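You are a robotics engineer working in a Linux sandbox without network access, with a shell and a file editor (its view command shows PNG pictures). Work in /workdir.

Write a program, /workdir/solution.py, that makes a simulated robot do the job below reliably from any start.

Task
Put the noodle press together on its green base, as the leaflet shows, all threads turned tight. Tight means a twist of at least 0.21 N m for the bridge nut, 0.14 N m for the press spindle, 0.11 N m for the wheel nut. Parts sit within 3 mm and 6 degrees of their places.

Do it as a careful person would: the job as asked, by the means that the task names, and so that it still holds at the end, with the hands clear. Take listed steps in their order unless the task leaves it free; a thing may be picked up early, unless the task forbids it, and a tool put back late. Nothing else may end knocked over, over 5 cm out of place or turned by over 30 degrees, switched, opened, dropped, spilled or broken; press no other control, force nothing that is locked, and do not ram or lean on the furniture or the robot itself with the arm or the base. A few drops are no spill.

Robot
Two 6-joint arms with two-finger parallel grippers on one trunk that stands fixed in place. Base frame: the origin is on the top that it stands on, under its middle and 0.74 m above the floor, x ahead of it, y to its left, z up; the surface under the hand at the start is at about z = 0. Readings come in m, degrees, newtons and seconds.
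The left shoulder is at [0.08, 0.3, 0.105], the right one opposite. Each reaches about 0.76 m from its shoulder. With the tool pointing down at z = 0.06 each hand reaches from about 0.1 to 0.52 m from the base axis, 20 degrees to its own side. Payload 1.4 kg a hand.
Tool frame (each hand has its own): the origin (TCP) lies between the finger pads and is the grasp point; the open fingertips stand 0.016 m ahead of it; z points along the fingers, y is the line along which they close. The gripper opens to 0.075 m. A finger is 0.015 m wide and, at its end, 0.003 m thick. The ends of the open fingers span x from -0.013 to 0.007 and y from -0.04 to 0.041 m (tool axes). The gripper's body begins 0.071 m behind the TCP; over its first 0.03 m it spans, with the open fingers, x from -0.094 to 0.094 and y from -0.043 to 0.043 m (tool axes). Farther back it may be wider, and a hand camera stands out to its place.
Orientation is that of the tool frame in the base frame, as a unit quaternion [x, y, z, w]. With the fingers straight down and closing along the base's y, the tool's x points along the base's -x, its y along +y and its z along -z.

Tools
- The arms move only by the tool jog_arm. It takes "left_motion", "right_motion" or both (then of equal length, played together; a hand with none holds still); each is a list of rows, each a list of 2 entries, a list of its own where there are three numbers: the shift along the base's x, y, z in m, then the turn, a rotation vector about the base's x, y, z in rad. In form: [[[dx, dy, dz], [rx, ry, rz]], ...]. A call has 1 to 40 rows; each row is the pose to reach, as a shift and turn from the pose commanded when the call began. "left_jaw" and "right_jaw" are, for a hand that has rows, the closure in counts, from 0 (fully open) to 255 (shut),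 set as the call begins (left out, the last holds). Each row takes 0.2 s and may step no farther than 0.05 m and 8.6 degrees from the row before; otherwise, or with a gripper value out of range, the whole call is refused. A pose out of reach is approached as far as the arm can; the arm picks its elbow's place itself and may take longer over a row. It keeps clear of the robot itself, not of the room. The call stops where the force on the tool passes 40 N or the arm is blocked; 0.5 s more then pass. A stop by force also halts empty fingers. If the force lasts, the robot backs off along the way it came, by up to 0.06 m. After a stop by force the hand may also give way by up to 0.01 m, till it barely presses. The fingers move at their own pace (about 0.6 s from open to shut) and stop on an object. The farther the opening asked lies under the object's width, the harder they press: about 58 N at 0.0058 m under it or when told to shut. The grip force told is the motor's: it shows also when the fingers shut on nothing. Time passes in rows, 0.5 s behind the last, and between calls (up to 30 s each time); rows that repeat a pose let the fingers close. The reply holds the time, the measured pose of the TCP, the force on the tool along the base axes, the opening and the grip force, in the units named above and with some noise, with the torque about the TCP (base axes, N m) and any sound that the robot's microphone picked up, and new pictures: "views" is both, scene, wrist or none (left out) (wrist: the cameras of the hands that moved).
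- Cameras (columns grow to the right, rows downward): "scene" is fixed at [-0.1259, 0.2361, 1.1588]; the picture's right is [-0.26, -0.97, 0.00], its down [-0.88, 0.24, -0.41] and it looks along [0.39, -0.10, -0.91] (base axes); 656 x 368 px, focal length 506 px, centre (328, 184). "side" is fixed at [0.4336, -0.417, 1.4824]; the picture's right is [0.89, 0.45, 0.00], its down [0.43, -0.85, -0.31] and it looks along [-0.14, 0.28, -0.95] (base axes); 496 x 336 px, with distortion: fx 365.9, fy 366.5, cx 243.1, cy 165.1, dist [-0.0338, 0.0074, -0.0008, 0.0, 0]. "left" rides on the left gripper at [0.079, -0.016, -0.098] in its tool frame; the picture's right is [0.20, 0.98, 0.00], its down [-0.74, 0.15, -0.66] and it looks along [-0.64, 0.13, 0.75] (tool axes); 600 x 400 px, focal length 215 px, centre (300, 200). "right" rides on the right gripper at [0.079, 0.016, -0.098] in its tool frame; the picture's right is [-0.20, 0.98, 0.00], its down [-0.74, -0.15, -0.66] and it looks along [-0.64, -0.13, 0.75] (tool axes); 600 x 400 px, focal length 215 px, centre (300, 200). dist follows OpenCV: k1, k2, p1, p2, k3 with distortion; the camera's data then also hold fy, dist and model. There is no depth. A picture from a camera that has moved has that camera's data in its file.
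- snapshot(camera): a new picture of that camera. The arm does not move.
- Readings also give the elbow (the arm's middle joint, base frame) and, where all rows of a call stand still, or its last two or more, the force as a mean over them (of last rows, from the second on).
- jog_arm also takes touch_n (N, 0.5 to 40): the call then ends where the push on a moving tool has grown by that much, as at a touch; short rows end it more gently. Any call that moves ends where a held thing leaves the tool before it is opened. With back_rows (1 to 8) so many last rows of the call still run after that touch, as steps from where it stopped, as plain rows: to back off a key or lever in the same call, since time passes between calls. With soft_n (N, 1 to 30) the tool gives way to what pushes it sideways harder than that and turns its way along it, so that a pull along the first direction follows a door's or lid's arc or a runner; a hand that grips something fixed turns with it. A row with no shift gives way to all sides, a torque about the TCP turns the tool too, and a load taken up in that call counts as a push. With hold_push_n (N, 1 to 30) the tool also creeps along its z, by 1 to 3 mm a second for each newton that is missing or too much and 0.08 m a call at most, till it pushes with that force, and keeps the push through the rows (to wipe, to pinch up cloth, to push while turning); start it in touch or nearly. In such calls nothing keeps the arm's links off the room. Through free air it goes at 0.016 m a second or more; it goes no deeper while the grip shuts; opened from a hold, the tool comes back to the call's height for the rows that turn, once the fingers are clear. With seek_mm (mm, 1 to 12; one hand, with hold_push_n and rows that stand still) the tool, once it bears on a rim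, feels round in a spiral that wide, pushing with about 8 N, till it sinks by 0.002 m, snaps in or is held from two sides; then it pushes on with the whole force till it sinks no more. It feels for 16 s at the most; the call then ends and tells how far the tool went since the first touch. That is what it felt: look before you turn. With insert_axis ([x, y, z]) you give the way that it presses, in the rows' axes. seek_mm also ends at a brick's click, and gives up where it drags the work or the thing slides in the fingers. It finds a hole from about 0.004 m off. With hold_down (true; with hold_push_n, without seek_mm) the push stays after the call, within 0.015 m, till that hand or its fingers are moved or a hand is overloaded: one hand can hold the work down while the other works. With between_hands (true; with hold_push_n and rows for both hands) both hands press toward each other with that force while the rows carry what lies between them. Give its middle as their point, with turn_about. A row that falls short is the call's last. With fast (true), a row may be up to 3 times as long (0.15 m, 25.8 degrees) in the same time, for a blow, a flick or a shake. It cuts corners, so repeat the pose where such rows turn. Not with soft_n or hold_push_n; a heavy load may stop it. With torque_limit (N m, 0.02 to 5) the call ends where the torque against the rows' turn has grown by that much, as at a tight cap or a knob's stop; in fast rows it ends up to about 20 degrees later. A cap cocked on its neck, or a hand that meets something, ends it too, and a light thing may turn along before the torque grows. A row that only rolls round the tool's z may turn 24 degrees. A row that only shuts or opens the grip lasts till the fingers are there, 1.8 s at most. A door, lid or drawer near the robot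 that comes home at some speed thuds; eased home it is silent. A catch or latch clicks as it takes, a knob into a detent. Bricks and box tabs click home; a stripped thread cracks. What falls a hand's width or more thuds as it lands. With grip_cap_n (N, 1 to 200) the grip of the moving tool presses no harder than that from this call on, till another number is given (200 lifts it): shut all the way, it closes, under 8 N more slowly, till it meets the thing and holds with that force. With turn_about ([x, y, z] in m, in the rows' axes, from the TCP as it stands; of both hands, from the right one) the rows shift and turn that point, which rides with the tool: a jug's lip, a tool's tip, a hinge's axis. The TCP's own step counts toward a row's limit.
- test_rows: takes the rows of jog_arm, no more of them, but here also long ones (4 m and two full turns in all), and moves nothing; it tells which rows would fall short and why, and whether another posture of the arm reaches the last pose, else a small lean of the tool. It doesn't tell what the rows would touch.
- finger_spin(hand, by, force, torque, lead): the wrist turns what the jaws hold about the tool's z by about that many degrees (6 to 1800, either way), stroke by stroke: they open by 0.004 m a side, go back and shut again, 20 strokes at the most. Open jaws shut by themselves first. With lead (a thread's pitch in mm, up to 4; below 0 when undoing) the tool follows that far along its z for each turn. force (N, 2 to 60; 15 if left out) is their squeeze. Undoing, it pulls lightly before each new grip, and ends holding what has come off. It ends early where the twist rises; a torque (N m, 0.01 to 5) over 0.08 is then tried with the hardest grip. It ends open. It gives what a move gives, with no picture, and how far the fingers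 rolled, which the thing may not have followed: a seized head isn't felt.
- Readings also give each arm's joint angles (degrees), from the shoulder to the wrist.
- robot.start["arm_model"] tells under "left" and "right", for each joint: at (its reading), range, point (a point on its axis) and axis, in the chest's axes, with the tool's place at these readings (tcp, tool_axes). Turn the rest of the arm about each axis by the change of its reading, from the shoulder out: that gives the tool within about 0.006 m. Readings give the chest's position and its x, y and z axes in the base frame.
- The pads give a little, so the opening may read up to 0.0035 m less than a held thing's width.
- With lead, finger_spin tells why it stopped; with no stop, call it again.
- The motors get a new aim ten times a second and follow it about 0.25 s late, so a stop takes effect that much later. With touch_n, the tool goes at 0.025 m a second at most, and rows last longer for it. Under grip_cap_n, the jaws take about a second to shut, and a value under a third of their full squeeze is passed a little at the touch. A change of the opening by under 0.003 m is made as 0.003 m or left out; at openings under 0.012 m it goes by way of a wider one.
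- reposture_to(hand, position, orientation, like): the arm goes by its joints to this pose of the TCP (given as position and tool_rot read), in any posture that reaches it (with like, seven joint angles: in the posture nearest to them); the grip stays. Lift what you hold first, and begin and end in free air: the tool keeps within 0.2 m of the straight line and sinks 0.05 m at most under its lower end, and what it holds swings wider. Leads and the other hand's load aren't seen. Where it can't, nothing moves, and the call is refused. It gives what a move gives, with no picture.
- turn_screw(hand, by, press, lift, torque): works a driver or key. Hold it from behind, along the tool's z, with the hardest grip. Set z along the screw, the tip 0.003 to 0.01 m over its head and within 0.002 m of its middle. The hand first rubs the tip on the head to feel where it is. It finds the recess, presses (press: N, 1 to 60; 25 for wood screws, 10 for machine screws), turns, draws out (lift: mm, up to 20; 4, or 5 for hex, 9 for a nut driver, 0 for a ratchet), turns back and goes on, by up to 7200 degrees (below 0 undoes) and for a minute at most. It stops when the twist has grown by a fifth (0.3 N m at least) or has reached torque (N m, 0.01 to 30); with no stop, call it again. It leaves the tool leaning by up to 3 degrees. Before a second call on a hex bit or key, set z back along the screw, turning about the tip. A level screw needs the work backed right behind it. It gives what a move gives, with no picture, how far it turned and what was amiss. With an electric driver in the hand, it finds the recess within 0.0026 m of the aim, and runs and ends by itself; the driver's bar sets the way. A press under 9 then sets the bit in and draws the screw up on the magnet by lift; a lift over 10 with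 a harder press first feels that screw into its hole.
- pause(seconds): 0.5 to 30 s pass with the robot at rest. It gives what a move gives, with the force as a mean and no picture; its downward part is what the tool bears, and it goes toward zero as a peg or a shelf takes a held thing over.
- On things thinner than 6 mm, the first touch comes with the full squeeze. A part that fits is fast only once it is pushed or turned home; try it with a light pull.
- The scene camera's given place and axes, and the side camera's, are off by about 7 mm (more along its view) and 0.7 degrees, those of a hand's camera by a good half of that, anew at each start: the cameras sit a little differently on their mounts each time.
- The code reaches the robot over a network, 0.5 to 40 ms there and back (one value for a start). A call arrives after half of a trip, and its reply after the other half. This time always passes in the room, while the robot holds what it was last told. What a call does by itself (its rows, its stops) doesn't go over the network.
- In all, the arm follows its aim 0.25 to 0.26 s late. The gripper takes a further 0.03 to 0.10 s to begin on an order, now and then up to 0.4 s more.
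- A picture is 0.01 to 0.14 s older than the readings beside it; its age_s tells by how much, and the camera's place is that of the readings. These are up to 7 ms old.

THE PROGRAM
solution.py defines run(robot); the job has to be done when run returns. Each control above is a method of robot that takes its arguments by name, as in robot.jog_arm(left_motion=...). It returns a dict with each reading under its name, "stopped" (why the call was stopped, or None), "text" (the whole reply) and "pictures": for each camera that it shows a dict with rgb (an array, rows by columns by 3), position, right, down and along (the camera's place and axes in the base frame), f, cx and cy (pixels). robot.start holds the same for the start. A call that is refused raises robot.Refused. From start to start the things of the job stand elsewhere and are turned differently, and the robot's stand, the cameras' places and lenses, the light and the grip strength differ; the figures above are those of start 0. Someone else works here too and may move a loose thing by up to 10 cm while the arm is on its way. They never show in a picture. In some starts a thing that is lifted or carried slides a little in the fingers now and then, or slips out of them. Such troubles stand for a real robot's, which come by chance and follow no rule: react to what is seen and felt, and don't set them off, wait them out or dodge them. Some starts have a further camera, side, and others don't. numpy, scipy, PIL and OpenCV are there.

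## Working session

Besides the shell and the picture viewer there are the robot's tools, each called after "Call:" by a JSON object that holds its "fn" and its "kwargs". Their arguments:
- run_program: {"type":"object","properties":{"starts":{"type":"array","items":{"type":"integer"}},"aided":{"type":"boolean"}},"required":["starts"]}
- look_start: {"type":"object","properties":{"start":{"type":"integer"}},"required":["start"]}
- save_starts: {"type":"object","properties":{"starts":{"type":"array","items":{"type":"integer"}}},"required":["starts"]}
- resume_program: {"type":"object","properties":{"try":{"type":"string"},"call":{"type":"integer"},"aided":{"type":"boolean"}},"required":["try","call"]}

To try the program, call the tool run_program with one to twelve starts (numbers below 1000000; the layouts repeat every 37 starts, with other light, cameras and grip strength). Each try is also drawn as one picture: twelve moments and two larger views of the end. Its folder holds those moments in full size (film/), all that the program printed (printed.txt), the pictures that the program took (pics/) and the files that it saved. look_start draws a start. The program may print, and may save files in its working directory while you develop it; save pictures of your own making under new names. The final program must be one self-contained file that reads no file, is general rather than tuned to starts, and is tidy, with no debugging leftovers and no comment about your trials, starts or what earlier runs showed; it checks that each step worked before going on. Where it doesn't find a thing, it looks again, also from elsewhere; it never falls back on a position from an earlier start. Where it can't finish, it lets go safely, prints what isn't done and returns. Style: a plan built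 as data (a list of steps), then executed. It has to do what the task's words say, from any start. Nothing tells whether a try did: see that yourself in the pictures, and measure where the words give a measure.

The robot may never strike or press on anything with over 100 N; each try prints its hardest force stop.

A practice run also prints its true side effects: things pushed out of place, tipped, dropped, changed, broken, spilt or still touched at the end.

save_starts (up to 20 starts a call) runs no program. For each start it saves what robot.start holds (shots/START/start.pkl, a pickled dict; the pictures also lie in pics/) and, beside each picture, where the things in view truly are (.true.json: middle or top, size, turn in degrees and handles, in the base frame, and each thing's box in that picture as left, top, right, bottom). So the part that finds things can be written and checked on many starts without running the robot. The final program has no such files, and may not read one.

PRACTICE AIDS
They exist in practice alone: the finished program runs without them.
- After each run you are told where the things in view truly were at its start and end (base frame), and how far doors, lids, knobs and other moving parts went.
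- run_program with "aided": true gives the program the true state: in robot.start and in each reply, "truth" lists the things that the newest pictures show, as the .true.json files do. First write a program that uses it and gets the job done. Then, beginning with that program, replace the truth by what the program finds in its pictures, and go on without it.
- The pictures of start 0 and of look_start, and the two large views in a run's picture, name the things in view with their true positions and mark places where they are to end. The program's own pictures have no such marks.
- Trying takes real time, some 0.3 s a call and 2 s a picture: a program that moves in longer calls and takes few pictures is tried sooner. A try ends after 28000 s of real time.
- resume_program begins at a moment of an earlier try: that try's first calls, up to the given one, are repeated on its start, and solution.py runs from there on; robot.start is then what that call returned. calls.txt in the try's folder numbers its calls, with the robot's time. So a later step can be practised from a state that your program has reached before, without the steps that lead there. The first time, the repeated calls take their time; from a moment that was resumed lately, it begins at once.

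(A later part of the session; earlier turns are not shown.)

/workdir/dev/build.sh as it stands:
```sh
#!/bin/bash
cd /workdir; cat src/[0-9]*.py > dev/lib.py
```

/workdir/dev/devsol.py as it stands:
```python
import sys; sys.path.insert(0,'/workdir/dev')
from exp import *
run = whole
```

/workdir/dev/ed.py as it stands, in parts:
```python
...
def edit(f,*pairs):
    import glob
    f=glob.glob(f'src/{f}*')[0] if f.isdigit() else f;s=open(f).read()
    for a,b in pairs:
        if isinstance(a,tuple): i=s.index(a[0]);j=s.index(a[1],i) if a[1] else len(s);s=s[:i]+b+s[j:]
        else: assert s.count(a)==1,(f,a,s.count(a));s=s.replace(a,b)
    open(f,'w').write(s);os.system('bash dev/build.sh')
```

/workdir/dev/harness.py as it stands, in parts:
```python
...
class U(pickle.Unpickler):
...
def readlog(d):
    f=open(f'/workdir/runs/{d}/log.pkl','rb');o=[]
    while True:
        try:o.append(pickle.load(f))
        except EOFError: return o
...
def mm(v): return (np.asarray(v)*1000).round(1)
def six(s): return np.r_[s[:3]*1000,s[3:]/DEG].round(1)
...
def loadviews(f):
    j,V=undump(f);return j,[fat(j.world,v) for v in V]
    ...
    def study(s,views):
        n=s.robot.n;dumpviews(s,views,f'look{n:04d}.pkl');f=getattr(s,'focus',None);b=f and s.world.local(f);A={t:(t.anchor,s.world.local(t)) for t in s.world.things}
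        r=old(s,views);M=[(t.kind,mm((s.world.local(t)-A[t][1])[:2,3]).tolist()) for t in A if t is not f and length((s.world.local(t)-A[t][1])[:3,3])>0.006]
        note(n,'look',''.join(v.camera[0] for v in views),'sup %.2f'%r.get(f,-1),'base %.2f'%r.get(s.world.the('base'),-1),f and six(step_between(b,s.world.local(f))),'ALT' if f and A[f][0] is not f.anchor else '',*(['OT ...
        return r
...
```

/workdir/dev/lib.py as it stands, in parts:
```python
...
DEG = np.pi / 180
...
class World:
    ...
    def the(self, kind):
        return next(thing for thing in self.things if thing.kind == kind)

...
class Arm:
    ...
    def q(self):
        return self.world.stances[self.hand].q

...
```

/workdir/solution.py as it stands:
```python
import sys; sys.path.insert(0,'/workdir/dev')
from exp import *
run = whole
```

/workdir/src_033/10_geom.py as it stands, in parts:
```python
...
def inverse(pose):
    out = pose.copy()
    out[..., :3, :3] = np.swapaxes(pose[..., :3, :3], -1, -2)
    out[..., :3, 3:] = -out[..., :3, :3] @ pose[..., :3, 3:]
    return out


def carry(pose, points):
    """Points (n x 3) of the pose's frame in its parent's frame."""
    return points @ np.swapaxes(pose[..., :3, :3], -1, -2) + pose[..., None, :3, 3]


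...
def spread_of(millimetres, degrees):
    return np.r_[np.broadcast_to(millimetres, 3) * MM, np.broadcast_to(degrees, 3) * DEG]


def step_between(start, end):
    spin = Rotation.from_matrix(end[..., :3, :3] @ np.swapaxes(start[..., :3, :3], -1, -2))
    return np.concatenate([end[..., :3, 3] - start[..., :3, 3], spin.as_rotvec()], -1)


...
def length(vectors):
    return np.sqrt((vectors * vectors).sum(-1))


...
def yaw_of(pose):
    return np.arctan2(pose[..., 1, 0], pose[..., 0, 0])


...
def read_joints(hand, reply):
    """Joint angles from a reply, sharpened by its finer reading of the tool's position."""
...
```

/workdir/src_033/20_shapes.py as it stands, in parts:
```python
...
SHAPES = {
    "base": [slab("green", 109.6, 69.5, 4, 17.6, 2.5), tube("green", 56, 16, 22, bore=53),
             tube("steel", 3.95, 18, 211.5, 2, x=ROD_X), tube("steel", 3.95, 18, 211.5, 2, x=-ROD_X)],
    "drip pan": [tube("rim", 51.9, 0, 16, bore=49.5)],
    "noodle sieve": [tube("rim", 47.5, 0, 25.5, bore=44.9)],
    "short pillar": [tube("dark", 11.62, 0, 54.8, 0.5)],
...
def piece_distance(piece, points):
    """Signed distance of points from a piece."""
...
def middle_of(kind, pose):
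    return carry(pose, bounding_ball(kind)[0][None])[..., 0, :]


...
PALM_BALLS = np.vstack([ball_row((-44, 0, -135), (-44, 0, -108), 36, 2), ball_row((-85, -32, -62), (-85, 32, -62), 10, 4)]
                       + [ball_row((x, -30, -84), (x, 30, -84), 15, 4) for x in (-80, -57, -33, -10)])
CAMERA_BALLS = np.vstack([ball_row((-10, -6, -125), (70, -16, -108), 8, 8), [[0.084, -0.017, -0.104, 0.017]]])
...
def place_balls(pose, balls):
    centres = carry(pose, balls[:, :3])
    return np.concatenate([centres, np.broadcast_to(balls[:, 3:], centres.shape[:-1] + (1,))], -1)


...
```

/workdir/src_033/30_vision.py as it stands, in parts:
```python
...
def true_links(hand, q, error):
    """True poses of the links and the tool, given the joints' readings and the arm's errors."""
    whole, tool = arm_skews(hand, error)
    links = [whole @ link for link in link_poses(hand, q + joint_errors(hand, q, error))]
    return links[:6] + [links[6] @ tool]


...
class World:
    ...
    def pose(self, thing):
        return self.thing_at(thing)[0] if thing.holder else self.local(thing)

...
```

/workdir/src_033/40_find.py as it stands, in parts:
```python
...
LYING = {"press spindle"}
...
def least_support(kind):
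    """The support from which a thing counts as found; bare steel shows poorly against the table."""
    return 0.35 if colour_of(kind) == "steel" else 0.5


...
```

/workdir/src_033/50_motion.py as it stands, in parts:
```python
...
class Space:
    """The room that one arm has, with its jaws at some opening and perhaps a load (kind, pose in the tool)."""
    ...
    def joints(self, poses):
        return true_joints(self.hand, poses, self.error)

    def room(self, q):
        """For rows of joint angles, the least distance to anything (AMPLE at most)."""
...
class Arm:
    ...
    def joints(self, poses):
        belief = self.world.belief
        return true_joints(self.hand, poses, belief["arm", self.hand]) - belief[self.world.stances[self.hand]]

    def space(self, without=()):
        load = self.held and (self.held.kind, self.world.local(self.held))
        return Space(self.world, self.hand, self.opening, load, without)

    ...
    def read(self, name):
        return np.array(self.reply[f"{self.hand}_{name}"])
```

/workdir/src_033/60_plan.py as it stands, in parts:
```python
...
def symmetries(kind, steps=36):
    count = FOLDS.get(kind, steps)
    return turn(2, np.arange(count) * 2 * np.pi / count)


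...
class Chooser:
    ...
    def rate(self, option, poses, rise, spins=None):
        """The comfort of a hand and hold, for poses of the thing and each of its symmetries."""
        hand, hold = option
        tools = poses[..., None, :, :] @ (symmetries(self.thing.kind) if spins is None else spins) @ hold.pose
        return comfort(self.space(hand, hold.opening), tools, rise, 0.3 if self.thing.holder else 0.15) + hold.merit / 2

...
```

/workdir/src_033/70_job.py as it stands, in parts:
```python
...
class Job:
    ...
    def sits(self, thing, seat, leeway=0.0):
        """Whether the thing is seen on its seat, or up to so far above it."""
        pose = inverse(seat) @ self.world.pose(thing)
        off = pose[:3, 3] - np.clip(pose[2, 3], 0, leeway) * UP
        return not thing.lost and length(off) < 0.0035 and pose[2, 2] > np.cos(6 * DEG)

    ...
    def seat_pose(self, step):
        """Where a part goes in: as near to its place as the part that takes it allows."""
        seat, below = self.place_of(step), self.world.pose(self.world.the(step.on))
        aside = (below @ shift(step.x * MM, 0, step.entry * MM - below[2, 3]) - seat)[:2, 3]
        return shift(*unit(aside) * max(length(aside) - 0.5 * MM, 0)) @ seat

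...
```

```bash
cd /workdir/dev; export OMP_NUM_THREADS=1; grep -n "CAMERA_BALLS =\|PALM_BALLS =" -A3 ../src/20_shapes.py; cat > t31.py <<'E'
from harness import *
d='033_start58';L={n:(a,k,r) for n,a,k,r in readlog(d)}
for look in (668,680,688):
    j,V=loadviews(f'/workdir/runs/{d}/look{look:04d}.pkl');w=j.world
    b=w.pose(w.the('base'));j.study(V)
    print(look,'base',mm(b[:3,3]),round(yaw_of(b)/DEG,1),six(step_between(b,w.pose(w.the('base')))), (w.belief['arm','right'][:6]/DEG).round(1))
    for n in (664,665,666,668,669,670,675,680,687,688,689,690):
        r=L[n][2];q=read_joints('right',r);s=Space(w,'right',0.025)
        links=true_links('right',q[None],s.error);B=place_balls(links[-1],s.carried)[0]
        best=min((piece_distance(p,carry(inverse(w.pose(t)),B[:,:3]))[i]-B[i,3],t.kind,i) for t in w.things if not t.holder for p in SHAPES[t.kind] for i in range(len(PALM_BALLS)+len(CAMERA_BALLS)))
        print('  ',n,mm(s.room(q[None])),mm(best[0]),best[1:],mm(s.carried[best[2]]),(q/DEG).round(0),r['right_force'],r['right_torque'])
E
python t31.py
```

```text
194:PALM_BALLS = np.vstack([ball_row((-44, 0, -135), (-44, 0, -108), 36, 2), ball_row((-85, -32, -62), (-85, 32, -62), 10, 4)]
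195-                       + [ball_row((x, -30, -84), (x, 30, -84), 15, 4) for x in (-80, -57, -33, -10)])
196:CAMERA_BALLS = np.vstack([ball_row((-10, -6, -125), (70, -16, -108), 8, 8), [[0.084, -0.017, -0.104, 0.017]]])
197-FINGER_BALLS = np.vstack([ball_row((4, 2, 11), (4, 3, -16), (4, 4.5), 5), ball_row((-5, 2, 9), (-21, 3, -14), (4, 5), 5),
198-                          ball_row((1, 6, -27), (-3, 11, -60), (7, 13), 4),
199-                          ball_row((-28, 6, -26), (-56, 11, -62), (7, 12), 4),
668 base [359.4 152.1  -0.3] 90.1 [-0.1  0.  -0.  -0.   0.   0. ] [ 0.1  0.   0.2  5.2 -1.1 -1.3]
   664 [40.] 120.8 ('bridge nut', 30) [  84.   17. -104.   17.] [ 32.  32.  41.  66.  70. -29.] [-3.7, -0.6, -3.7] [0.0, -0.07, -0.02]
   665 [36.4] 39.4 ('bridge nut', 30) [  84.   17. -104.   17.] [ 39.  45.  27.  63.  74. -48.] [-2.0, -2.1, -2.4] [0.03, -0.05, 0.03]
   666 [27.5] 30.5 ('press bridge', 30) [  84.   17. -104.   17.] [ 41.  44.  29.  61.  74. -49.] [0.6, 0.4, -1.6] [-0.01, -0.02, -0.06]
   668 [27.4] 30.4 ('press bridge', 30) [  84.   17. -104.   17.] [ 41.  44.  30.  61.  74. -49.] [0.0, -0.5, -1.8] [-0.05, -0.01, -0.03]
   669 [19.7] 22.7 ('press bridge', 30) [  84.   17. -104.   17.] [ 41.  42.  40.  54.  75. -48.] [4.7, 2.9, 0.2] [0.0, 0.0, 0.04]
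   670 [20.5] 23.5 ('press bridge', 30) [  84.   17. -104.   17.] [ 41.  42.  40.  54.  75. -48.] [3.3, 2.5, 0.5] [-0.02, 0.01, 0.0]
   675 [14.2] 17.2 ('press bridge', 30) [  84.   17. -104.   17.] [ 41.  38.  49.  41.  76. -42.] [0.1, 0.1, -1.8] [0.0, -0.05, 0.03]
   680 [15.1] 18.1 ('press bridge', 30) [  84.   17. -104.   17.] [ 41.  35.  58.  33.  77. -42.] [2.2, 1.5, 2.5] [-0.02, 0.06, -0.01]
   687 [10.8] 16.0 ('bridge nut', 21) [-10.  30. -84.  15.] [ 40.  38.  57.  36.  79. -44.] [-5.0, -12.2, 0.3] [0.41, -0.34, 0.05]
   688 [10.8] 16.1 ('bridge nut', 21) [-10.  30. -84.  15.] [ 40.  38.  57.  37.  79. -45.] [-5.8, -12.3, 0.8] [0.44, -0.43, 0.09]
   689 [12.3] 65.8 ('press bridge', 21) [-10.  30. -84.  15.] [ 75.  38.  56.  37. -78.  47.] [-7.5, -15.0, 0.8] [0.95, 0.2, -0.03]
   690 [-8.1] 53.4 ('press bridge', 21) [-10.  30. -84.  15.] [ 75.  57.  21.  73. -79.  63.] [-7.2, -11.1, -3.7] [0.95, -0.41, -0.09]
680 base [359.3 152.1  -0.3] 90.1 [ 0.2 -0.1  0.   0.  -0.  -0. ] [ 0.1  0.   0.2  5.2 -1.1 -1.3]
   664 [40.] 121.5 ('bridge nut', 30) [  84.   17. -104.   17.] [ 32.  32.  41.  66.  70. -29.] [-3.7, -0.6, -3.7] [0.0, -0.07, -0.02]
   665 [35.5] 38.5 ('press bridge', 30) [  84.   17. -104.   17.] [ 39.  45.  27.  63.  74. -48.] [-2.0, -2.1, -2.4] [0.03, -0.05, 0.03]
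   666 [26.2] 29.2 ('press bridge', 30) [  84.   17. -104.   17.] [ 41.  44.  29.  61.  74. -49.] [0.6, 0.4, -1.6] [-0.01, -0.02, -0.06]
   668 [26.1] 29.1 ('press bridge', 30) [  84.   17. -104.   17.] [ 41.  44.  30.  61.  74. -49.] [0.0, -0.5, -1.8] [-0.05, -0.01, -0.03]
   669 [18.4] 21.4 ('press bridge', 30) [  84.   17. -104.   17.] [ 41.  42.  40.  54.  75. -48.] [4.7, 2.9, 0.2] [0.0, 0.0, 0.04]
   670 [19.2] 22.2 ('press bridge', 30) [  84.   17. -104.   17.] [ 41.  42.  40.  54.  75. -48.] [3.3, 2.5, 0.5] [-0.02, 0.01, 0.0]
   675 [12.8] 15.8 ('press bridge', 30) [  84.   17. -104.   17.] [ 41.  38.  49.  41.  76. -42.] [0.1, 0.1, -1.8] [0.0, -0.05, 0.03]
   680 [13.6] 16.6 ('press bridge', 30) [  84.   17. -104.   17.] [ 41.  35.  58.  33.  77. -42.] [2.2, 1.5, 2.5] [-0.02, 0.06, -0.01]
   687 [10.6] 15.9 ('bridge nut', 21) [-10.  30. -84.  15.] [ 40.  38.  57.  36.  79. -44.] [-5.0, -12.2, 0.3] [0.41, -0.34, 0.05]
   688 [10.7] 16.1 ('bridge nut', 21) [-10.  30. -84.  15.] [ 40.  38.  57.  37.  79. -45.] [-5.8, -12.3, 0.8] [0.44, -0.43, 0.09]
   689 [11.8] 66.5 ('press bridge', 21) [-10.  30. -84.  15.] [ 75.  38.  56.  37. -78.  47.] [-7.5, -15.0, 0.8] [0.95, 0.2, -0.03]
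   690 [-8.2] 54.1 ('press bridge', 21) [-10.  30. -84.  15.] [ 75.  57.  21.  73. -79.  63.] [-7.2, -11.1, -3.7] [0.95, -0.41, -0.09]
688 base [359.4 152.   -0.3] 90.1 [ 0. -0. -0. -0.  0. -0.] [ 0.1  0.   0.2  5.2 -1.  -1.3]
   664 [40.] 121.7 ('bridge nut', 30) [  84.   17. -104.   17.] [ 32.  32.  41.  66.  70. -29.] [-3.7, -0.6, -3.7] [0.0, -0.07, -0.02]
   665 [35.5] 38.5 ('press bridge', 30) [  84.   17. -104.   17.] [ 39.  45.  27.  63.  74. -48.] [-2.0, -2.1, -2.4] [0.03, -0.05, 0.03]
   666 [26.2] 29.2 ('press bridge', 30) [  84.   17. -104.   17.] [ 41.  44.  29.  61.  74. -49.] [0.6, 0.4, -1.6] [-0.01, -0.02, -0.06]
   668 [26.1] 29.1 ('press bridge', 30) [  84.   17. -104.   17.] [ 41.  44.  30.  61.  74. -49.] [0.0, -0.5, -1.8] [-0.05, -0.01, -0.03]
   669 [18.3] 21.3 ('press bridge', 30) [  84.   17. -104.   17.] [ 41.  42.  40.  54.  75. -48.] [4.7, 2.9, 0.2] [0.0, 0.0, 0.04]
   670 [19.1] 22.1 ('press bridge', 30) [  84.   17. -104.   17.] [ 41.  42.  40.  54.  75. -48.] [3.3, 2.5, 0.5] [-0.02, 0.01, 0.0]
   675 [12.6] 15.6 ('press bridge', 30) [  84.   17. -104.   17.] [ 41.  38.  49.  41.  76. -42.] [0.1, 0.1, -1.8] [0.0, -0.05, 0.03]
   680 [13.4] 16.4 ('press bridge', 30) [  84.   17. -104.   17.] [ 41.  35.  58.  33.  77. -42.] [2.2, 1.5, 2.5] [-0.02, 0.06, -0.01]
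   687 [10.8] 16.4 ('bridge nut', 21) [-10.  30. -84.  15.] [ 40.  38.  57.  36.  79. -44.] [-5.0, -12.2, 0.3] [0.41, -0.34, 0.05]
   688 [10.9] 16.6 ('bridge nut', 21) [-10.  30. -84.  15.] [ 40.  38.  57.  37.  79. -45.] [-5.8, -12.3, 0.8] [0.44, -0.43, 0.09]
   689 [11.9] 66.5 ('press bridge', 21) [-10.  30. -84.  15.] [ 75.  38.  56.  37. -78.  47.] [-7.5, -15.0, 0.8] [0.95, 0.2, -0.03]
   690 [-8.3] 54.2 ('press bridge', 21) [-10.  30. -84.  15.] [ 75.  57.  21.  73. -79.  63.] [-7.2, -11.1, -3.7] [0.95, -0.41, -0.09]
```

```bash
cd /workdir/dev; export OMP_NUM_THREADS=1; sed -n '/^SIDE/,$p' ../src/10_geom.py; cat > t32.py <<'E'
from harness import *
import glob
for f in sorted(glob.glob('/workdir/runs/03[13]_start*/notes.txt')):
    d=f.split('/')[3];L={n:(a,k,r) for n,a,k,r in readlog(d)};o=[]
    T=open(f).read().split('\n')
    for i,l in enumerate(T):
        if l.startswith('STEP'): st=int(l.split()[1])
        if ' inserted' in l and st in (12,13,14,15,16):
            n=int(l.split()[0]);k=L[n][1];h='left' if 'left_motion' in k else 'right'
            q=read_joints(h,L[n][2])/DEG;q2=read_joints(h,L[n+2][2])/DEG
            rot=np.array(L[n+2][1][h+'_motion'][-1][1])[2]/DEG
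            ok=' pulled' in T[i+2] or 'keyed' in T[i+2] or 'pulled' in T[i+3]
            o.append(f"{st}{h[0]}:{rot:.0f} e{q[2]:.0f} w{q[4]:.0f}/{q2[4]:.0f}{'' if ok else ' NO'}")
    print(d[-3:],' | '.join(o))
E
python t32.py
```

```text
SIDE = {"left": 1.0, "right": -1.0}
OTHER = {"left": "right", "right": "left"}
JOINT_LOW = np.array([-148, -85, 26, -88, -80, -118]) * DEG
JOINT_HIGH = np.array([148, 118, 172, 88, 80, 118]) * DEG
JOINT_STIFFNESS = np.array([80.0, 80, 80, 10, 10, 10])
JOINT_AXES = (2, 1, 1, 1, 2, 0)
SHOULDER, UPPER_ARM, FOREARM, WRIST = 0.02, 0.264, (0.245, 0.06), 0.074
FLANGE = shift(0.1663, 0, -0.044) @ turn(1, np.pi / 2)
FULL_OPENING = 0.075


def arm_root(hand):
    return np.array([0.06, 0.3 * SIDE[hand], 0.105])


def link_poses(hand, q):
    """Poses of the six links and of the tool."""
    links = [shift(*arm_root(hand)) @ turn(2, q[..., 0])]
    links.append(links[-1] @ shift(SHOULDER) @ turn(1, q[..., 1]))
    links.append(links[-1] @ shift(z=UPPER_ARM) @ turn(1, q[..., 2] - np.pi / 2))
    links.append(links[-1] @ shift(FOREARM[0], 0, FOREARM[1]) @ turn(1, q[..., 3]))
    links.append(links[-1] @ shift(WRIST) @ turn(2, q[..., 4]))
    links.append(links[-1] @ turn(0, q[..., 5]))
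    return links + [links[-1] @ FLANGE]


def tool_pose(hand, q):
    return link_poses(hand, q)[-1]


def joint_twists(links):
    axes = np.array([link[:3, axis] for link, axis in zip(links, JOINT_AXES)])
    points = np.array([link[:3, 3] for link in links[:6]])
    return np.c_[np.cross(points, axes), axes].T


def solve_joints(hand, tool):
    """Joint angles for tool poses; a pose that is too far gives a stretched elbow, past its limit."""
    wrist = tool @ inverse(FLANGE)
    at = wrist[..., :3, 3] - arm_root(hand)
    swing = np.arctan2(at[..., 1], at[..., 0])
    local = turn(2, -swing) @ wrist
    pitch = np.arctan2(-local[..., 2, 0], local[..., 0, 0])
    out = np.hypot(at[..., 0], at[..., 1]) - SHOULDER - WRIST * np.cos(pitch)
    high = at[..., 2] + WRIST * np.sin(pitch)
    fore = np.hypot(*FOREARM)
    bend = np.arccos(np.clip((out**2 + high**2 - UPPER_ARM**2 - fore**2) / (2 * UPPER_ARM * fore), -1, 1))
    shoulder = np.arctan2(out, high) - np.arctan2(fore * np.sin(bend), UPPER_ARM + fore * np.cos(bend))
    elbow = bend + np.arctan2(FOREARM[1], FOREARM[0])
    return np.stack([swing, shoulder, elbow, pitch + np.pi / 2 - shoulder - elbow,
                     np.arcsin(np.clip(local[..., 1, 0], -1, 1)),
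                     np.arctan2(-local[..., 1, 2], local[..., 1, 1])], -1)


def joint_leeway(q):
    return np.minimum(q - JOINT_LOW, JOINT_HIGH - q).min(-1)


def read_joints(hand, reply):
    """Joint angles from a reply, sharpened by its finer reading of the tool's position."""
    told, side = reply[hand + "_joint angles"], SIDE[hand]
    q = np.array([-side * told[0], told[1], told[3], told[4], side * (told[5] - 90), -side * told[6]]) * DEG
    links = link_poses(hand, q)
    pose = make_pose(reply[hand + "_position"], Rotation.from_quat(reply[hand + "_tool_rot"]).as_matrix())
    weight = 1 / np.repeat([0.12 * MM, 0.05 * DEG], 3)
    slope = weight[:, None] * np.linalg.solve(twists(np.eye(3), pose[:3, 3]), joint_twists(links))
    return q + np.linalg.solve(slope.T @ slope + np.eye(6) / (0.035 * DEG) ** 2,
                               slope.T @ (weight * step_between(links[-1], pose)))

Traceback (most recent call last):
  File "/workdir/dev/t32.py", line 11, in <module>
    rot=np.array(L[n+2][1][h+'_motion'][-1][1])[2]/DEG
                 ~~~~~~~~~^^^^^^^^^^^^^
KeyError: 'left_motion'
```

```bash
cd /workdir/dev; export OMP_NUM_THREADS=1; cat > t32.py <<'E'
from harness import *
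import glob
for f in sorted(glob.glob(f'/workdir/runs/{sys.argv[1]}_start*/notes.txt')):
    d=f.split('/')[3];L={n:(a,k,r) for n,a,k,r in readlog(d)};o=[]
    T=open(f).read().split('\n')
    for i,l in enumerate(T):
        if l.startswith('STEP'): st=int(l.split()[1])
        if ' inserted' in l and st in (12,13,14,16):
            n=int(l.split()[0]);k=L[n+2][1];h='left' if 'left_motion' in k else 'right'
            q=read_joints(h,L[n][2])/DEG;q2=read_joints(h,L[n+2][2])/DEG
            rot=np.array(L[n+2][1][h+'_motion'][-1][1])[2]/DEG
            ok=any('pulled' in x for x in T[i+2:i+4])
            o.append(f"{st}{h[0]}:{rot:.0f} e{q[2]:.0f} w{q[4]:.0f}/{q2[4]:.0f}{'' if ok else ' NO'}")
    print(d[-3:],' | '.join(o))
E
python t32.py '03[13]'
```

```text
108 12l:-105 e67 w35/-37 | 13r:-119 e85 w50/-49 | 14r:-119 e82 w65/-65 | 16r:-84 e65 w31/-38
t43 12l:-115 e71 w47/-45 | 13r:-105 e83 w38/-38 | 14r:-124 e89 w77/-74 | 16r:-94 e70 w39/-43
t44 12l:-115 e92 w47/-48 | 13l:-115 e89 w43/-45 | 14r:0 e32 w55/54 NO | 14r:-102 e2 w64/64 NO | 14r:-76 e59 w47/-48 | 16l:-99 e89 w45/-48
t45 12l:-105 e89 w39/-37 NO | 13r:-85 e54 w35/-26 NO | 14l:-114 e98 w67/-67 NO | 16l:-99 e82 w48/-44 NO
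t46 12l:-115 e78 w41/-47 | 13r:-110 e73 w38/-36 | 14r:-126 e87 w76/-78 | 16r:-89 e70 w39/-42
t47 12r:-105 e59 w42/-39 | 13r:-114 e85 w47/-45 | 14r:-125 e91 w77/-74 | 16r:-89 e62 w34/-38
t65 12l:-105 e81 w35/-36 | 13r:-115 e72 w48/-45 | 14l:-120 e86 w63/-68 | 16l:64 e95 w-35/-1 NO | 16r:-90 e61 w42/-39
t93 12r:-116 e83 w48/-41 | 13r:-115 e91 w43/-48 | 14r:-115 e94 w67/-69 | 16r:-95 e80 w41/-42
t48 12l:-115 e78 w41/-45 | 13r:-115 e82 w49/-44 NO | 13r:-120 e75 w46/-44 | 14l:-125 e78 w80/-82 | 16r:-100 e62 w44/-41
t49 12l:-110 e87 w35/-39 | 13l:-115 e87 w42/-50 | 14r:-74 e48 w44/-47 | 16l:-99 e91 w43/-51
t50 12r:-104 e59 w46/-40 | 13r:-105 e81 w39/-33 | 14r:-119 e78 w66/-55 | 16r:-94 e73 w44/-40
t52 12r:-93 e81 w33/-49 | 13r:-110 e80 w36/-39 | 14r:-120 e80 w62/-66 | 16r:-89 e64 w31/-41
t53 12r:-105 e69 w32/-38 | 13r:-114 e85 w38/-40 | 14r:-119 e88 w64/-66 | 16r:-90 e72 w32/-34
t54 12l:-115 e88 w36/-40 | 13l:-115 e73 w34/-40 | 14l:-119 e94 w65/-70 | 16l:-94 e77 w31/-37
t55 12l:-110 e64 w36/-36 | 13r:-110 e86 w47/-44 NO | 13r:-109 e81 w46/-42
t57 12l:-119 e83 w49/-47 | 13r:-100 e68 w37/-35 | 14r:-125 e76 w77/-74 | 16r:-85 e52 w41/-35
t58 12l:-105 e87 w38/-36 | 13l:-105 e71 w37/-36 | 14r:-122 e57 w79/-78 | 16l:-99 e77 w46/-44
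t59 12l:-109 e83 w46/-48 | 13r:-99 e78 w44/-44 | 14r:-114 e65 w63/-63 | 16l:-94 e74 w44/-46
t60 12l:-114 e90 w35/-43 | 13r:-87 e73 w40/-37 | 14r:-114 e55 w72/-66 | 16l:-94 e81 w30/-40
t61 12l:-114 e76 w44/-48 | 13r:-114 e77 w47/-49 | 14r:-125 e74 w79/-79 | 16r:-89 e66 w41/-42
```

```bash
cd /workdir/dev; export OMP_NUM_THREADS=1; python - <<'E'
from ed import edit
edit('70',
('''            if self.look(arm).get(thing, 1) < 0.3:
                self.ruled_out.append(middle_of(thing.kind, world.pose(thing)))
''','''            if self.look(arm).get(thing, 1) < least_support(thing.kind) - 0.19:
                self.ruled_out.append(middle_of(thing.kind, world.pose(thing)))
                self.failed_grips.append(planned)
'''),
('''            if thing.kind in LYING and not (thing.holder or thing.fitted):
                pose = world.pose(thing)
''','''            pose = world.pose(thing)
            if thing.kind in LYING and not thing.holder and pose[2, 2] < 0.7:
'''),
('''whether a lost thing is in its place''','''whether a thing is in its place'''),
('''0.22, 40 * DEG))
        self.look(*self.arms.values())
''','''0.22, 40 * DEG))
        support = self.look(*self.arms.values()).get(thing, 0.65)
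'''),
('''spread_of(4, 4), 0.6):
            thing.lost = False
            thing.fitted = self.sits(thing, seat, step.turn * MM * bool(step.torque))
''','''spread_of(4, 4), max(support - 0.05, 0.4)):
            thing.lost = False
        thing.fitted = self.sits(thing, seat, step.turn * MM * bool(step.torque))
'''),
('''                if thing.lost and length((self.world.pose(thing) - self.seat_pose(step))[:2, 3]) < 0.08:
''','''                aside = length((self.world.pose(thing) - self.seat_pose(step))[:2, 3])
                if not (thing.fitted or thing.holder) and aside < (0.08 if thing.lost else 0.02):
'''))
edit('60',
('''def comfort(space, tools, rise, slant=0.3):''','''def comfort(space, tools, rise, turning=False, slant=0.3):'''),
('''    Poses at which the fingers' line of closing slants more than allowed are out of the question.
    """
    ease = np.where(np.abs(tools[..., 2, 1]) < slant, 1.0, 0.0)
''','''    Poses at which the fingers' line of closing slants more than allowed are out of the question.
    So is turning with the wrist bent almost square, where its axes line up.
    """
    ease = np.where(np.abs(tools[..., 2, 1]) < slant, 1.0, 0.0)
    if turning:
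        ease *= np.abs(space.joints(tools)[..., 4]) < 72 * DEG
'''),
('''    def rate(self, option, poses, rise, spins=None):''','''    def rate(self, option, poses, rise, spins=None, turning=False):'''),
('''tools, rise, 0.3 if self.thing.holder else 0.15)''','''tools, rise, turning, 0.3 if self.thing.holder else 0.15)'''),
('''        rates = np.array([self.rate(option, goal, rise, symmetries(None) if turning else None) for option in self.options])
''','''        spins = symmetries(None if turning else self.thing.kind)
        rates = np.array([self.rate(option, goal, rise, spins, turning) for option in self.options])
'''))
edit('65',('''entry + 0.022 - rest) for rest''','''entry + 0.022 - rest, turning) for rest'''))
E
cd /workdir/dev; cat plans.py; cat ../src/40_find.py | sed -n '255,366p'
```

```text
import sys; sys.path.insert(0,'/workdir/dev')
from harness import *
from util import start,truth
B=pickle.load(open('/workdir/cache/bases.pk','rb'))
class R:
    Refused=KeyError
    def __init__(s,n): s.start=start(n)
def make(s):
    j=Job(R(s));w=j.world
    for h in SIDE: w.stances[h].q=mirrored(h,PARK)
    for k,P in pickle.load(open('/workdir/cache/layouts.pk','rb'))[s]: w.add(k,P,spread_of(1,1))
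    if 'wall' in SHAPES: w.add('wall',backward(w.pose(w.the('base'))),spread_of(1,1))
    return j
def plan(s):
    j=make(s);w=j.world;out=[]
    for st in PLAN:
        if not [t for t in w.things if t.kind==st.kind and not t.fitted]: continue
        th=min([t for t in w.things if t.kind==st.kind and not t.fitted],key=lambda t:length((w.pose(t)-j.seat_pose(st))[:2,3]));txt=''
        try:
            for k in range(6):
                c=Chooser(w,th);x=c.choose(j.seat_pose(st),(st.entry-st.seat)*MM+0.025,st.turn>0,lambda *a:True)
                T=w.pose(th)@x.spin@x.hold.pose;e=comfort(c.space(x.hand,x.hold.opening),T[None],hover(th.kind))[0]
                txt+=x.hand[0]+str(tilt(x.hold))+('(e%.1f)'%e if e<0.5 else '')+('(r%.2f)'%length(T[:2,3]-arm_root(x.hand)[:2]) if length(T[:2,3]-arm_root(x.hand)[:2])<0.14 else '')
                if x.goal is None: break
                if x.towed:
                    txt+='(tow %d)'%(length((x.goal-w.pose(th))[:3,3])*1000)
                    if th.kind in LYING:
                        a=wrap(np.arctan2(T[1,1],T[0,1])+np.pi/2-np.arctan2(x.goal[1,2],x.goal[0,2]),np.pi);p=shift(*carry(x.goal,UP[None]*.039)[0]);x=x._replace(goal=p@turn(2,a*.0)@inverse(p)@x.goal)
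                w.put(th,x.goal,spread_of(1,1))
            else: txt+=' LOOP'
        except Trouble as t: txt+=' FAIL %s %s'%(t,w.pose(th)[:2,3].round(2))
        if '(' in txt or ' ' in txt or k>1: out.append(st.kind+':'+txt)
        w.put(th,j.seat_pose(st),spread_of(1,1));th.fitted=True
    if out: print(s,*out,sep=' | ',flush=True)
if __name__=='__main__':
    from multiprocessing import Pool
    with Pool(2) as p: p.map(plan,[int(a) for a in sys.argv[1:]] or range(37),1)


def likely_poses(world, views, kind, attitude, middle, reach, count):
    """The likeliest poses of a thing that rests in this attitude within reach of a place."""
    low, high = np.maximum(middle - reach, TABLE[0]), np.minimum(middle + reach, TABLE[1])
    x, y = np.mgrid[low[0]:high[0]:GRID, low[1]:high[1]:GRID]
    z, height = floor_height(world, np.dstack([x, y])), middle_of(kind, attitude)[2] * (2 if colour_of(kind) == "rim" else 1)
    levels = (0.4, 1.6) if paints_of(kind) and not has_heading(kind, attitude) else [1]
    field = sum(level_map(world, views, np.dstack([x, y, z + level * height]), kind) for level in levels)
    poses = turn(2, np.arange(24 if has_heading(kind, attitude) else 1) * 15 * DEG) @ attitude
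    scores = np.array([sum(cv2.filter2D(np.float32(part(field)), -1, part(pattern).copy()) for part in (np.real, np.imag))
                       for pattern in (template(kind, pose, height) for pose in poses)])
    squat = has_heading(kind, attitude) and 1.2 * height < height_of(kind) < 2.5 * height
    best, guesses = scores.max(0), []
    for _ in range(count):
        cell = np.unravel_index(best.argmax(), best.shape)
        pose = poses[scores[:, cell[0], cell[1]].argmax()]
        guesses += [shift(x[cell], y[cell], z[cell]) @ turn(2, yaw * DEG) @ pose for yaw in range(0, 180, 45 if squat else 180)]
        best[np.hypot(x - x[cell], y - y[cell]) < 0.04] = -np.inf
    return guesses


def align_spokes(world, views, wheel):
    """Turns the wheel's frame so that a spoke lies along its x."""
    angles, wave = np.arange(120) * 3 * DEG, 0
    ring = np.c_[np.cos(angles), np.sin(angles), 0 * angles + 0.25] * 26 * MM
    for view in views:
        seen = carry(inverse(world.camera_at(view)[0]) @ world.thing_at(wheel, view.stances)[0], ring)
        pixels = view.project(seen)
        red = likeness("red", sample(view.rgb, pixels[None]))[0]
        wave += ((red - 0.4) * view.is_open(pixels) * np.exp(6j * angles) / length(seen) ** 2).sum()
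    wheel.anchor = wheel.anchor @ turn(2, np.angle(wave) / 6)


def end_for_end(kind, pose):
    """The pose of a thing that takes the same room the other way round."""
    piece = max(SHAPES[kind], key=lambda piece: piece.radius)
    return pose @ shift(z=piece.low + piece.high if kind in LYING else height_of(kind)) @ turn(1, np.pi)


def mark_vote(world, view, thing):
    """How strongly a view speaks for (above 0) or against the thing's opening being at the end where it is believed."""
    (radius, on_top), top = MARKS[thing.kind], height_of(thing.kind)
    seen = inverse(world.camera_at(view)[0]) @ world.pose(thing)
    eye = inverse(seen)[:3, 3]
    sees_top, angles = eye[2] > top / 2, np.arange(24) * 15 * DEG
    end = sees_top * top * UP
    rings = np.array([radius - 0.002, radius + 0.002])[:, None, None] * np.c_[np.cos(angles), np.sin(angles), 0 * angles]
    pixels = view.project(carry(seen, (end + rings).reshape(-1, 3))).reshape(2, -1, 2)
    shown = view.is_open(pixels).all(0)
    if shown.mean() < 0.6:
        return 0.0
    inner, outer = sample(cv2.GaussianBlur(view.rgb.mean(2), (0, 0), 0.8), pixels[:, shown])
    contrast = (np.abs(outer - inner) / (outer + 0.05)).mean()
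    weight = ramp(abs(unit(eye - end)[2]), 0.35, 0.8) / length(eye - end) ** 2
    return np.clip(np.log(contrast / 0.12), -1, 1) * (weight if sees_top == on_top else -weight)


def settle_attitude(world, views, thing):
    """Tells from close views whether a round thing is propped up on something, and which end of it is which."""
    kind, pose = thing.kind, world.pose(thing)
    if len(SHAPES[kind]) > 1:
        world.try_poses(views, thing, [pose, end_for_end(kind, pose)], spread_of([2, 2, 1], [1.5, 1.5, 4]), 0)
    support = world.supports(world.fit(views, [thing])).get(thing, 1)
    world.try_poses(views, thing, [world.pose(thing)], spread_of(5, 8), support + 0.12)
    if kind in MARKS and sum(mark_vote(world, view, thing) for view in views) < 0:
        world.put(thing, end_for_end(kind, world.pose(thing)), resting_spread(kind, pose, 1.5, 2))


NEARBY, ANYWHERE = 0.14, 2.0


def least_support(kind):
    """The support from which a thing counts as found; bare steel shows poorly against the table."""
    return 0.35 if colour_of(kind) == "steel" else 0.5


def locate(world, views, thing, reach, to_beat, tumbled=False, ruled_out=(), hunches=()):
    """Seeks a thing in the views, within reach of where it was; tells whether it is found."""
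    kind, last = thing.kind, middle_of(thing.kind, world.pose(thing))[:2]
    search = partial(likely_poses, world, views, kind, middle=last.clip(*TABLE), reach=reach + 0.06)
    groups = agreeing_groups([s for view in views for s in sightings(world, view, [kind], 0.55)], 0.02)
    guesses = [max(group, key=lambda s: s.overlap).pose for group in groups]
    if not paints_of(kind):
        guesses = search(attitudes(kind)[int(kind in LYING)], count=12)
    elif tumbled and kind in TUMBLING:
        guesses = guesses[:6] + [pose for attitude in attitudes(kind) for pose in search(attitude, count=2 if hunches else 4)]
    guesses = [pose for pose in [*guesses, *hunches]
               if length(middle_of(kind, pose)[:2] - last) < reach and has_room(world, kind, pose, thing)
               and all(length(middle_of(kind, pose) - place) > 0.025 for place in ruled_out)][:26 if tumbled else 12]
    doubt = max(2.5, 0.15 * bounding_ball(kind)[1] / MM * (tumbled and kind in TUMBLING))
    if not world.try_poses(views, thing, guesses, spread_of([doubt, doubt, 0.05], [0.03, 0.03, 5]), to_beat):
        return False
    thing.lost = False
    return True


def follow_base(world, near_views, overviews):
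    """Seeks the base anew, and moves with it all that is fitted; tells how far its ends have gone."""
    base, fitted = world.the("base"), [thing for thing in world.present if thing.fitted]
    was, views = world.pose(base), near_views + overviews
    for thing in fitted:
        thing.lost = True
    guesses = [was] + [s.pose for view in views for s in sightings(world, view, ["base"], 0.45)]
    guesses = [pose @ turn(2, np.pi * (pose[:, 0] @ was[:, 0] < 0)) for pose in guesses if length((pose - was)[:3, 3]) < NEARBY]
    support = world.supports(world.fit(views, [base])).get(base, 0)
    shifted = world.try_poses(views, base, guesses, resting_spread("base", was, 12, 4), max(support + 0.15, 0.4))
    for thing in fitted:
        thing.lost = False
        if shifted:
            world.put(thing, world.pose(base) @ inverse(was) @ world.pose(thing), spread_of(1, 0.5), base)
    return length(carry(world.pose(base), corners_of("base")) - carry(was, corners_of("base"))).max()
```

```bash
cd /workdir/dev; export OMP_NUM_THREADS=1; grep -c "turning=False" ../src/60_plan.py; time timeout 550 python plans.py | sort -n | cut -c1-200
```

```text
2
0 | noodle die:r30(r0.13)
14 | press spindle:r65(tow 120)r105r65
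16 | noodle die:r15(r0.11)
19 | press spindle:r-53(tow 120)r65
21 | press spindle:r75(r0.14)
27 | press spindle:r115(tow 120)r105l75 | hand wheel:l-58(e-inf)(tow 119)l-46(e-inf)(tow 120)l42
28 | press spindle:l-59(tow 120)l-60r65
31 | press bridge:l44(tow 119)l40 | bridge nut:r-20(r0.09)l42
33 | wheel nut:r42(r0.12)
34 | wheel nut:r0(r0.10)r42
real	1m48.721s
user	3m19.711s
sys	0m10.499s
```

```bash
cd /workdir; bash dev/build.sh; cp dev/devsol.py solution.py; cp -r src src_034; df -h /workdir | tail -1
```

```text
/dev/vda        252G   19G   63G  23% /
```

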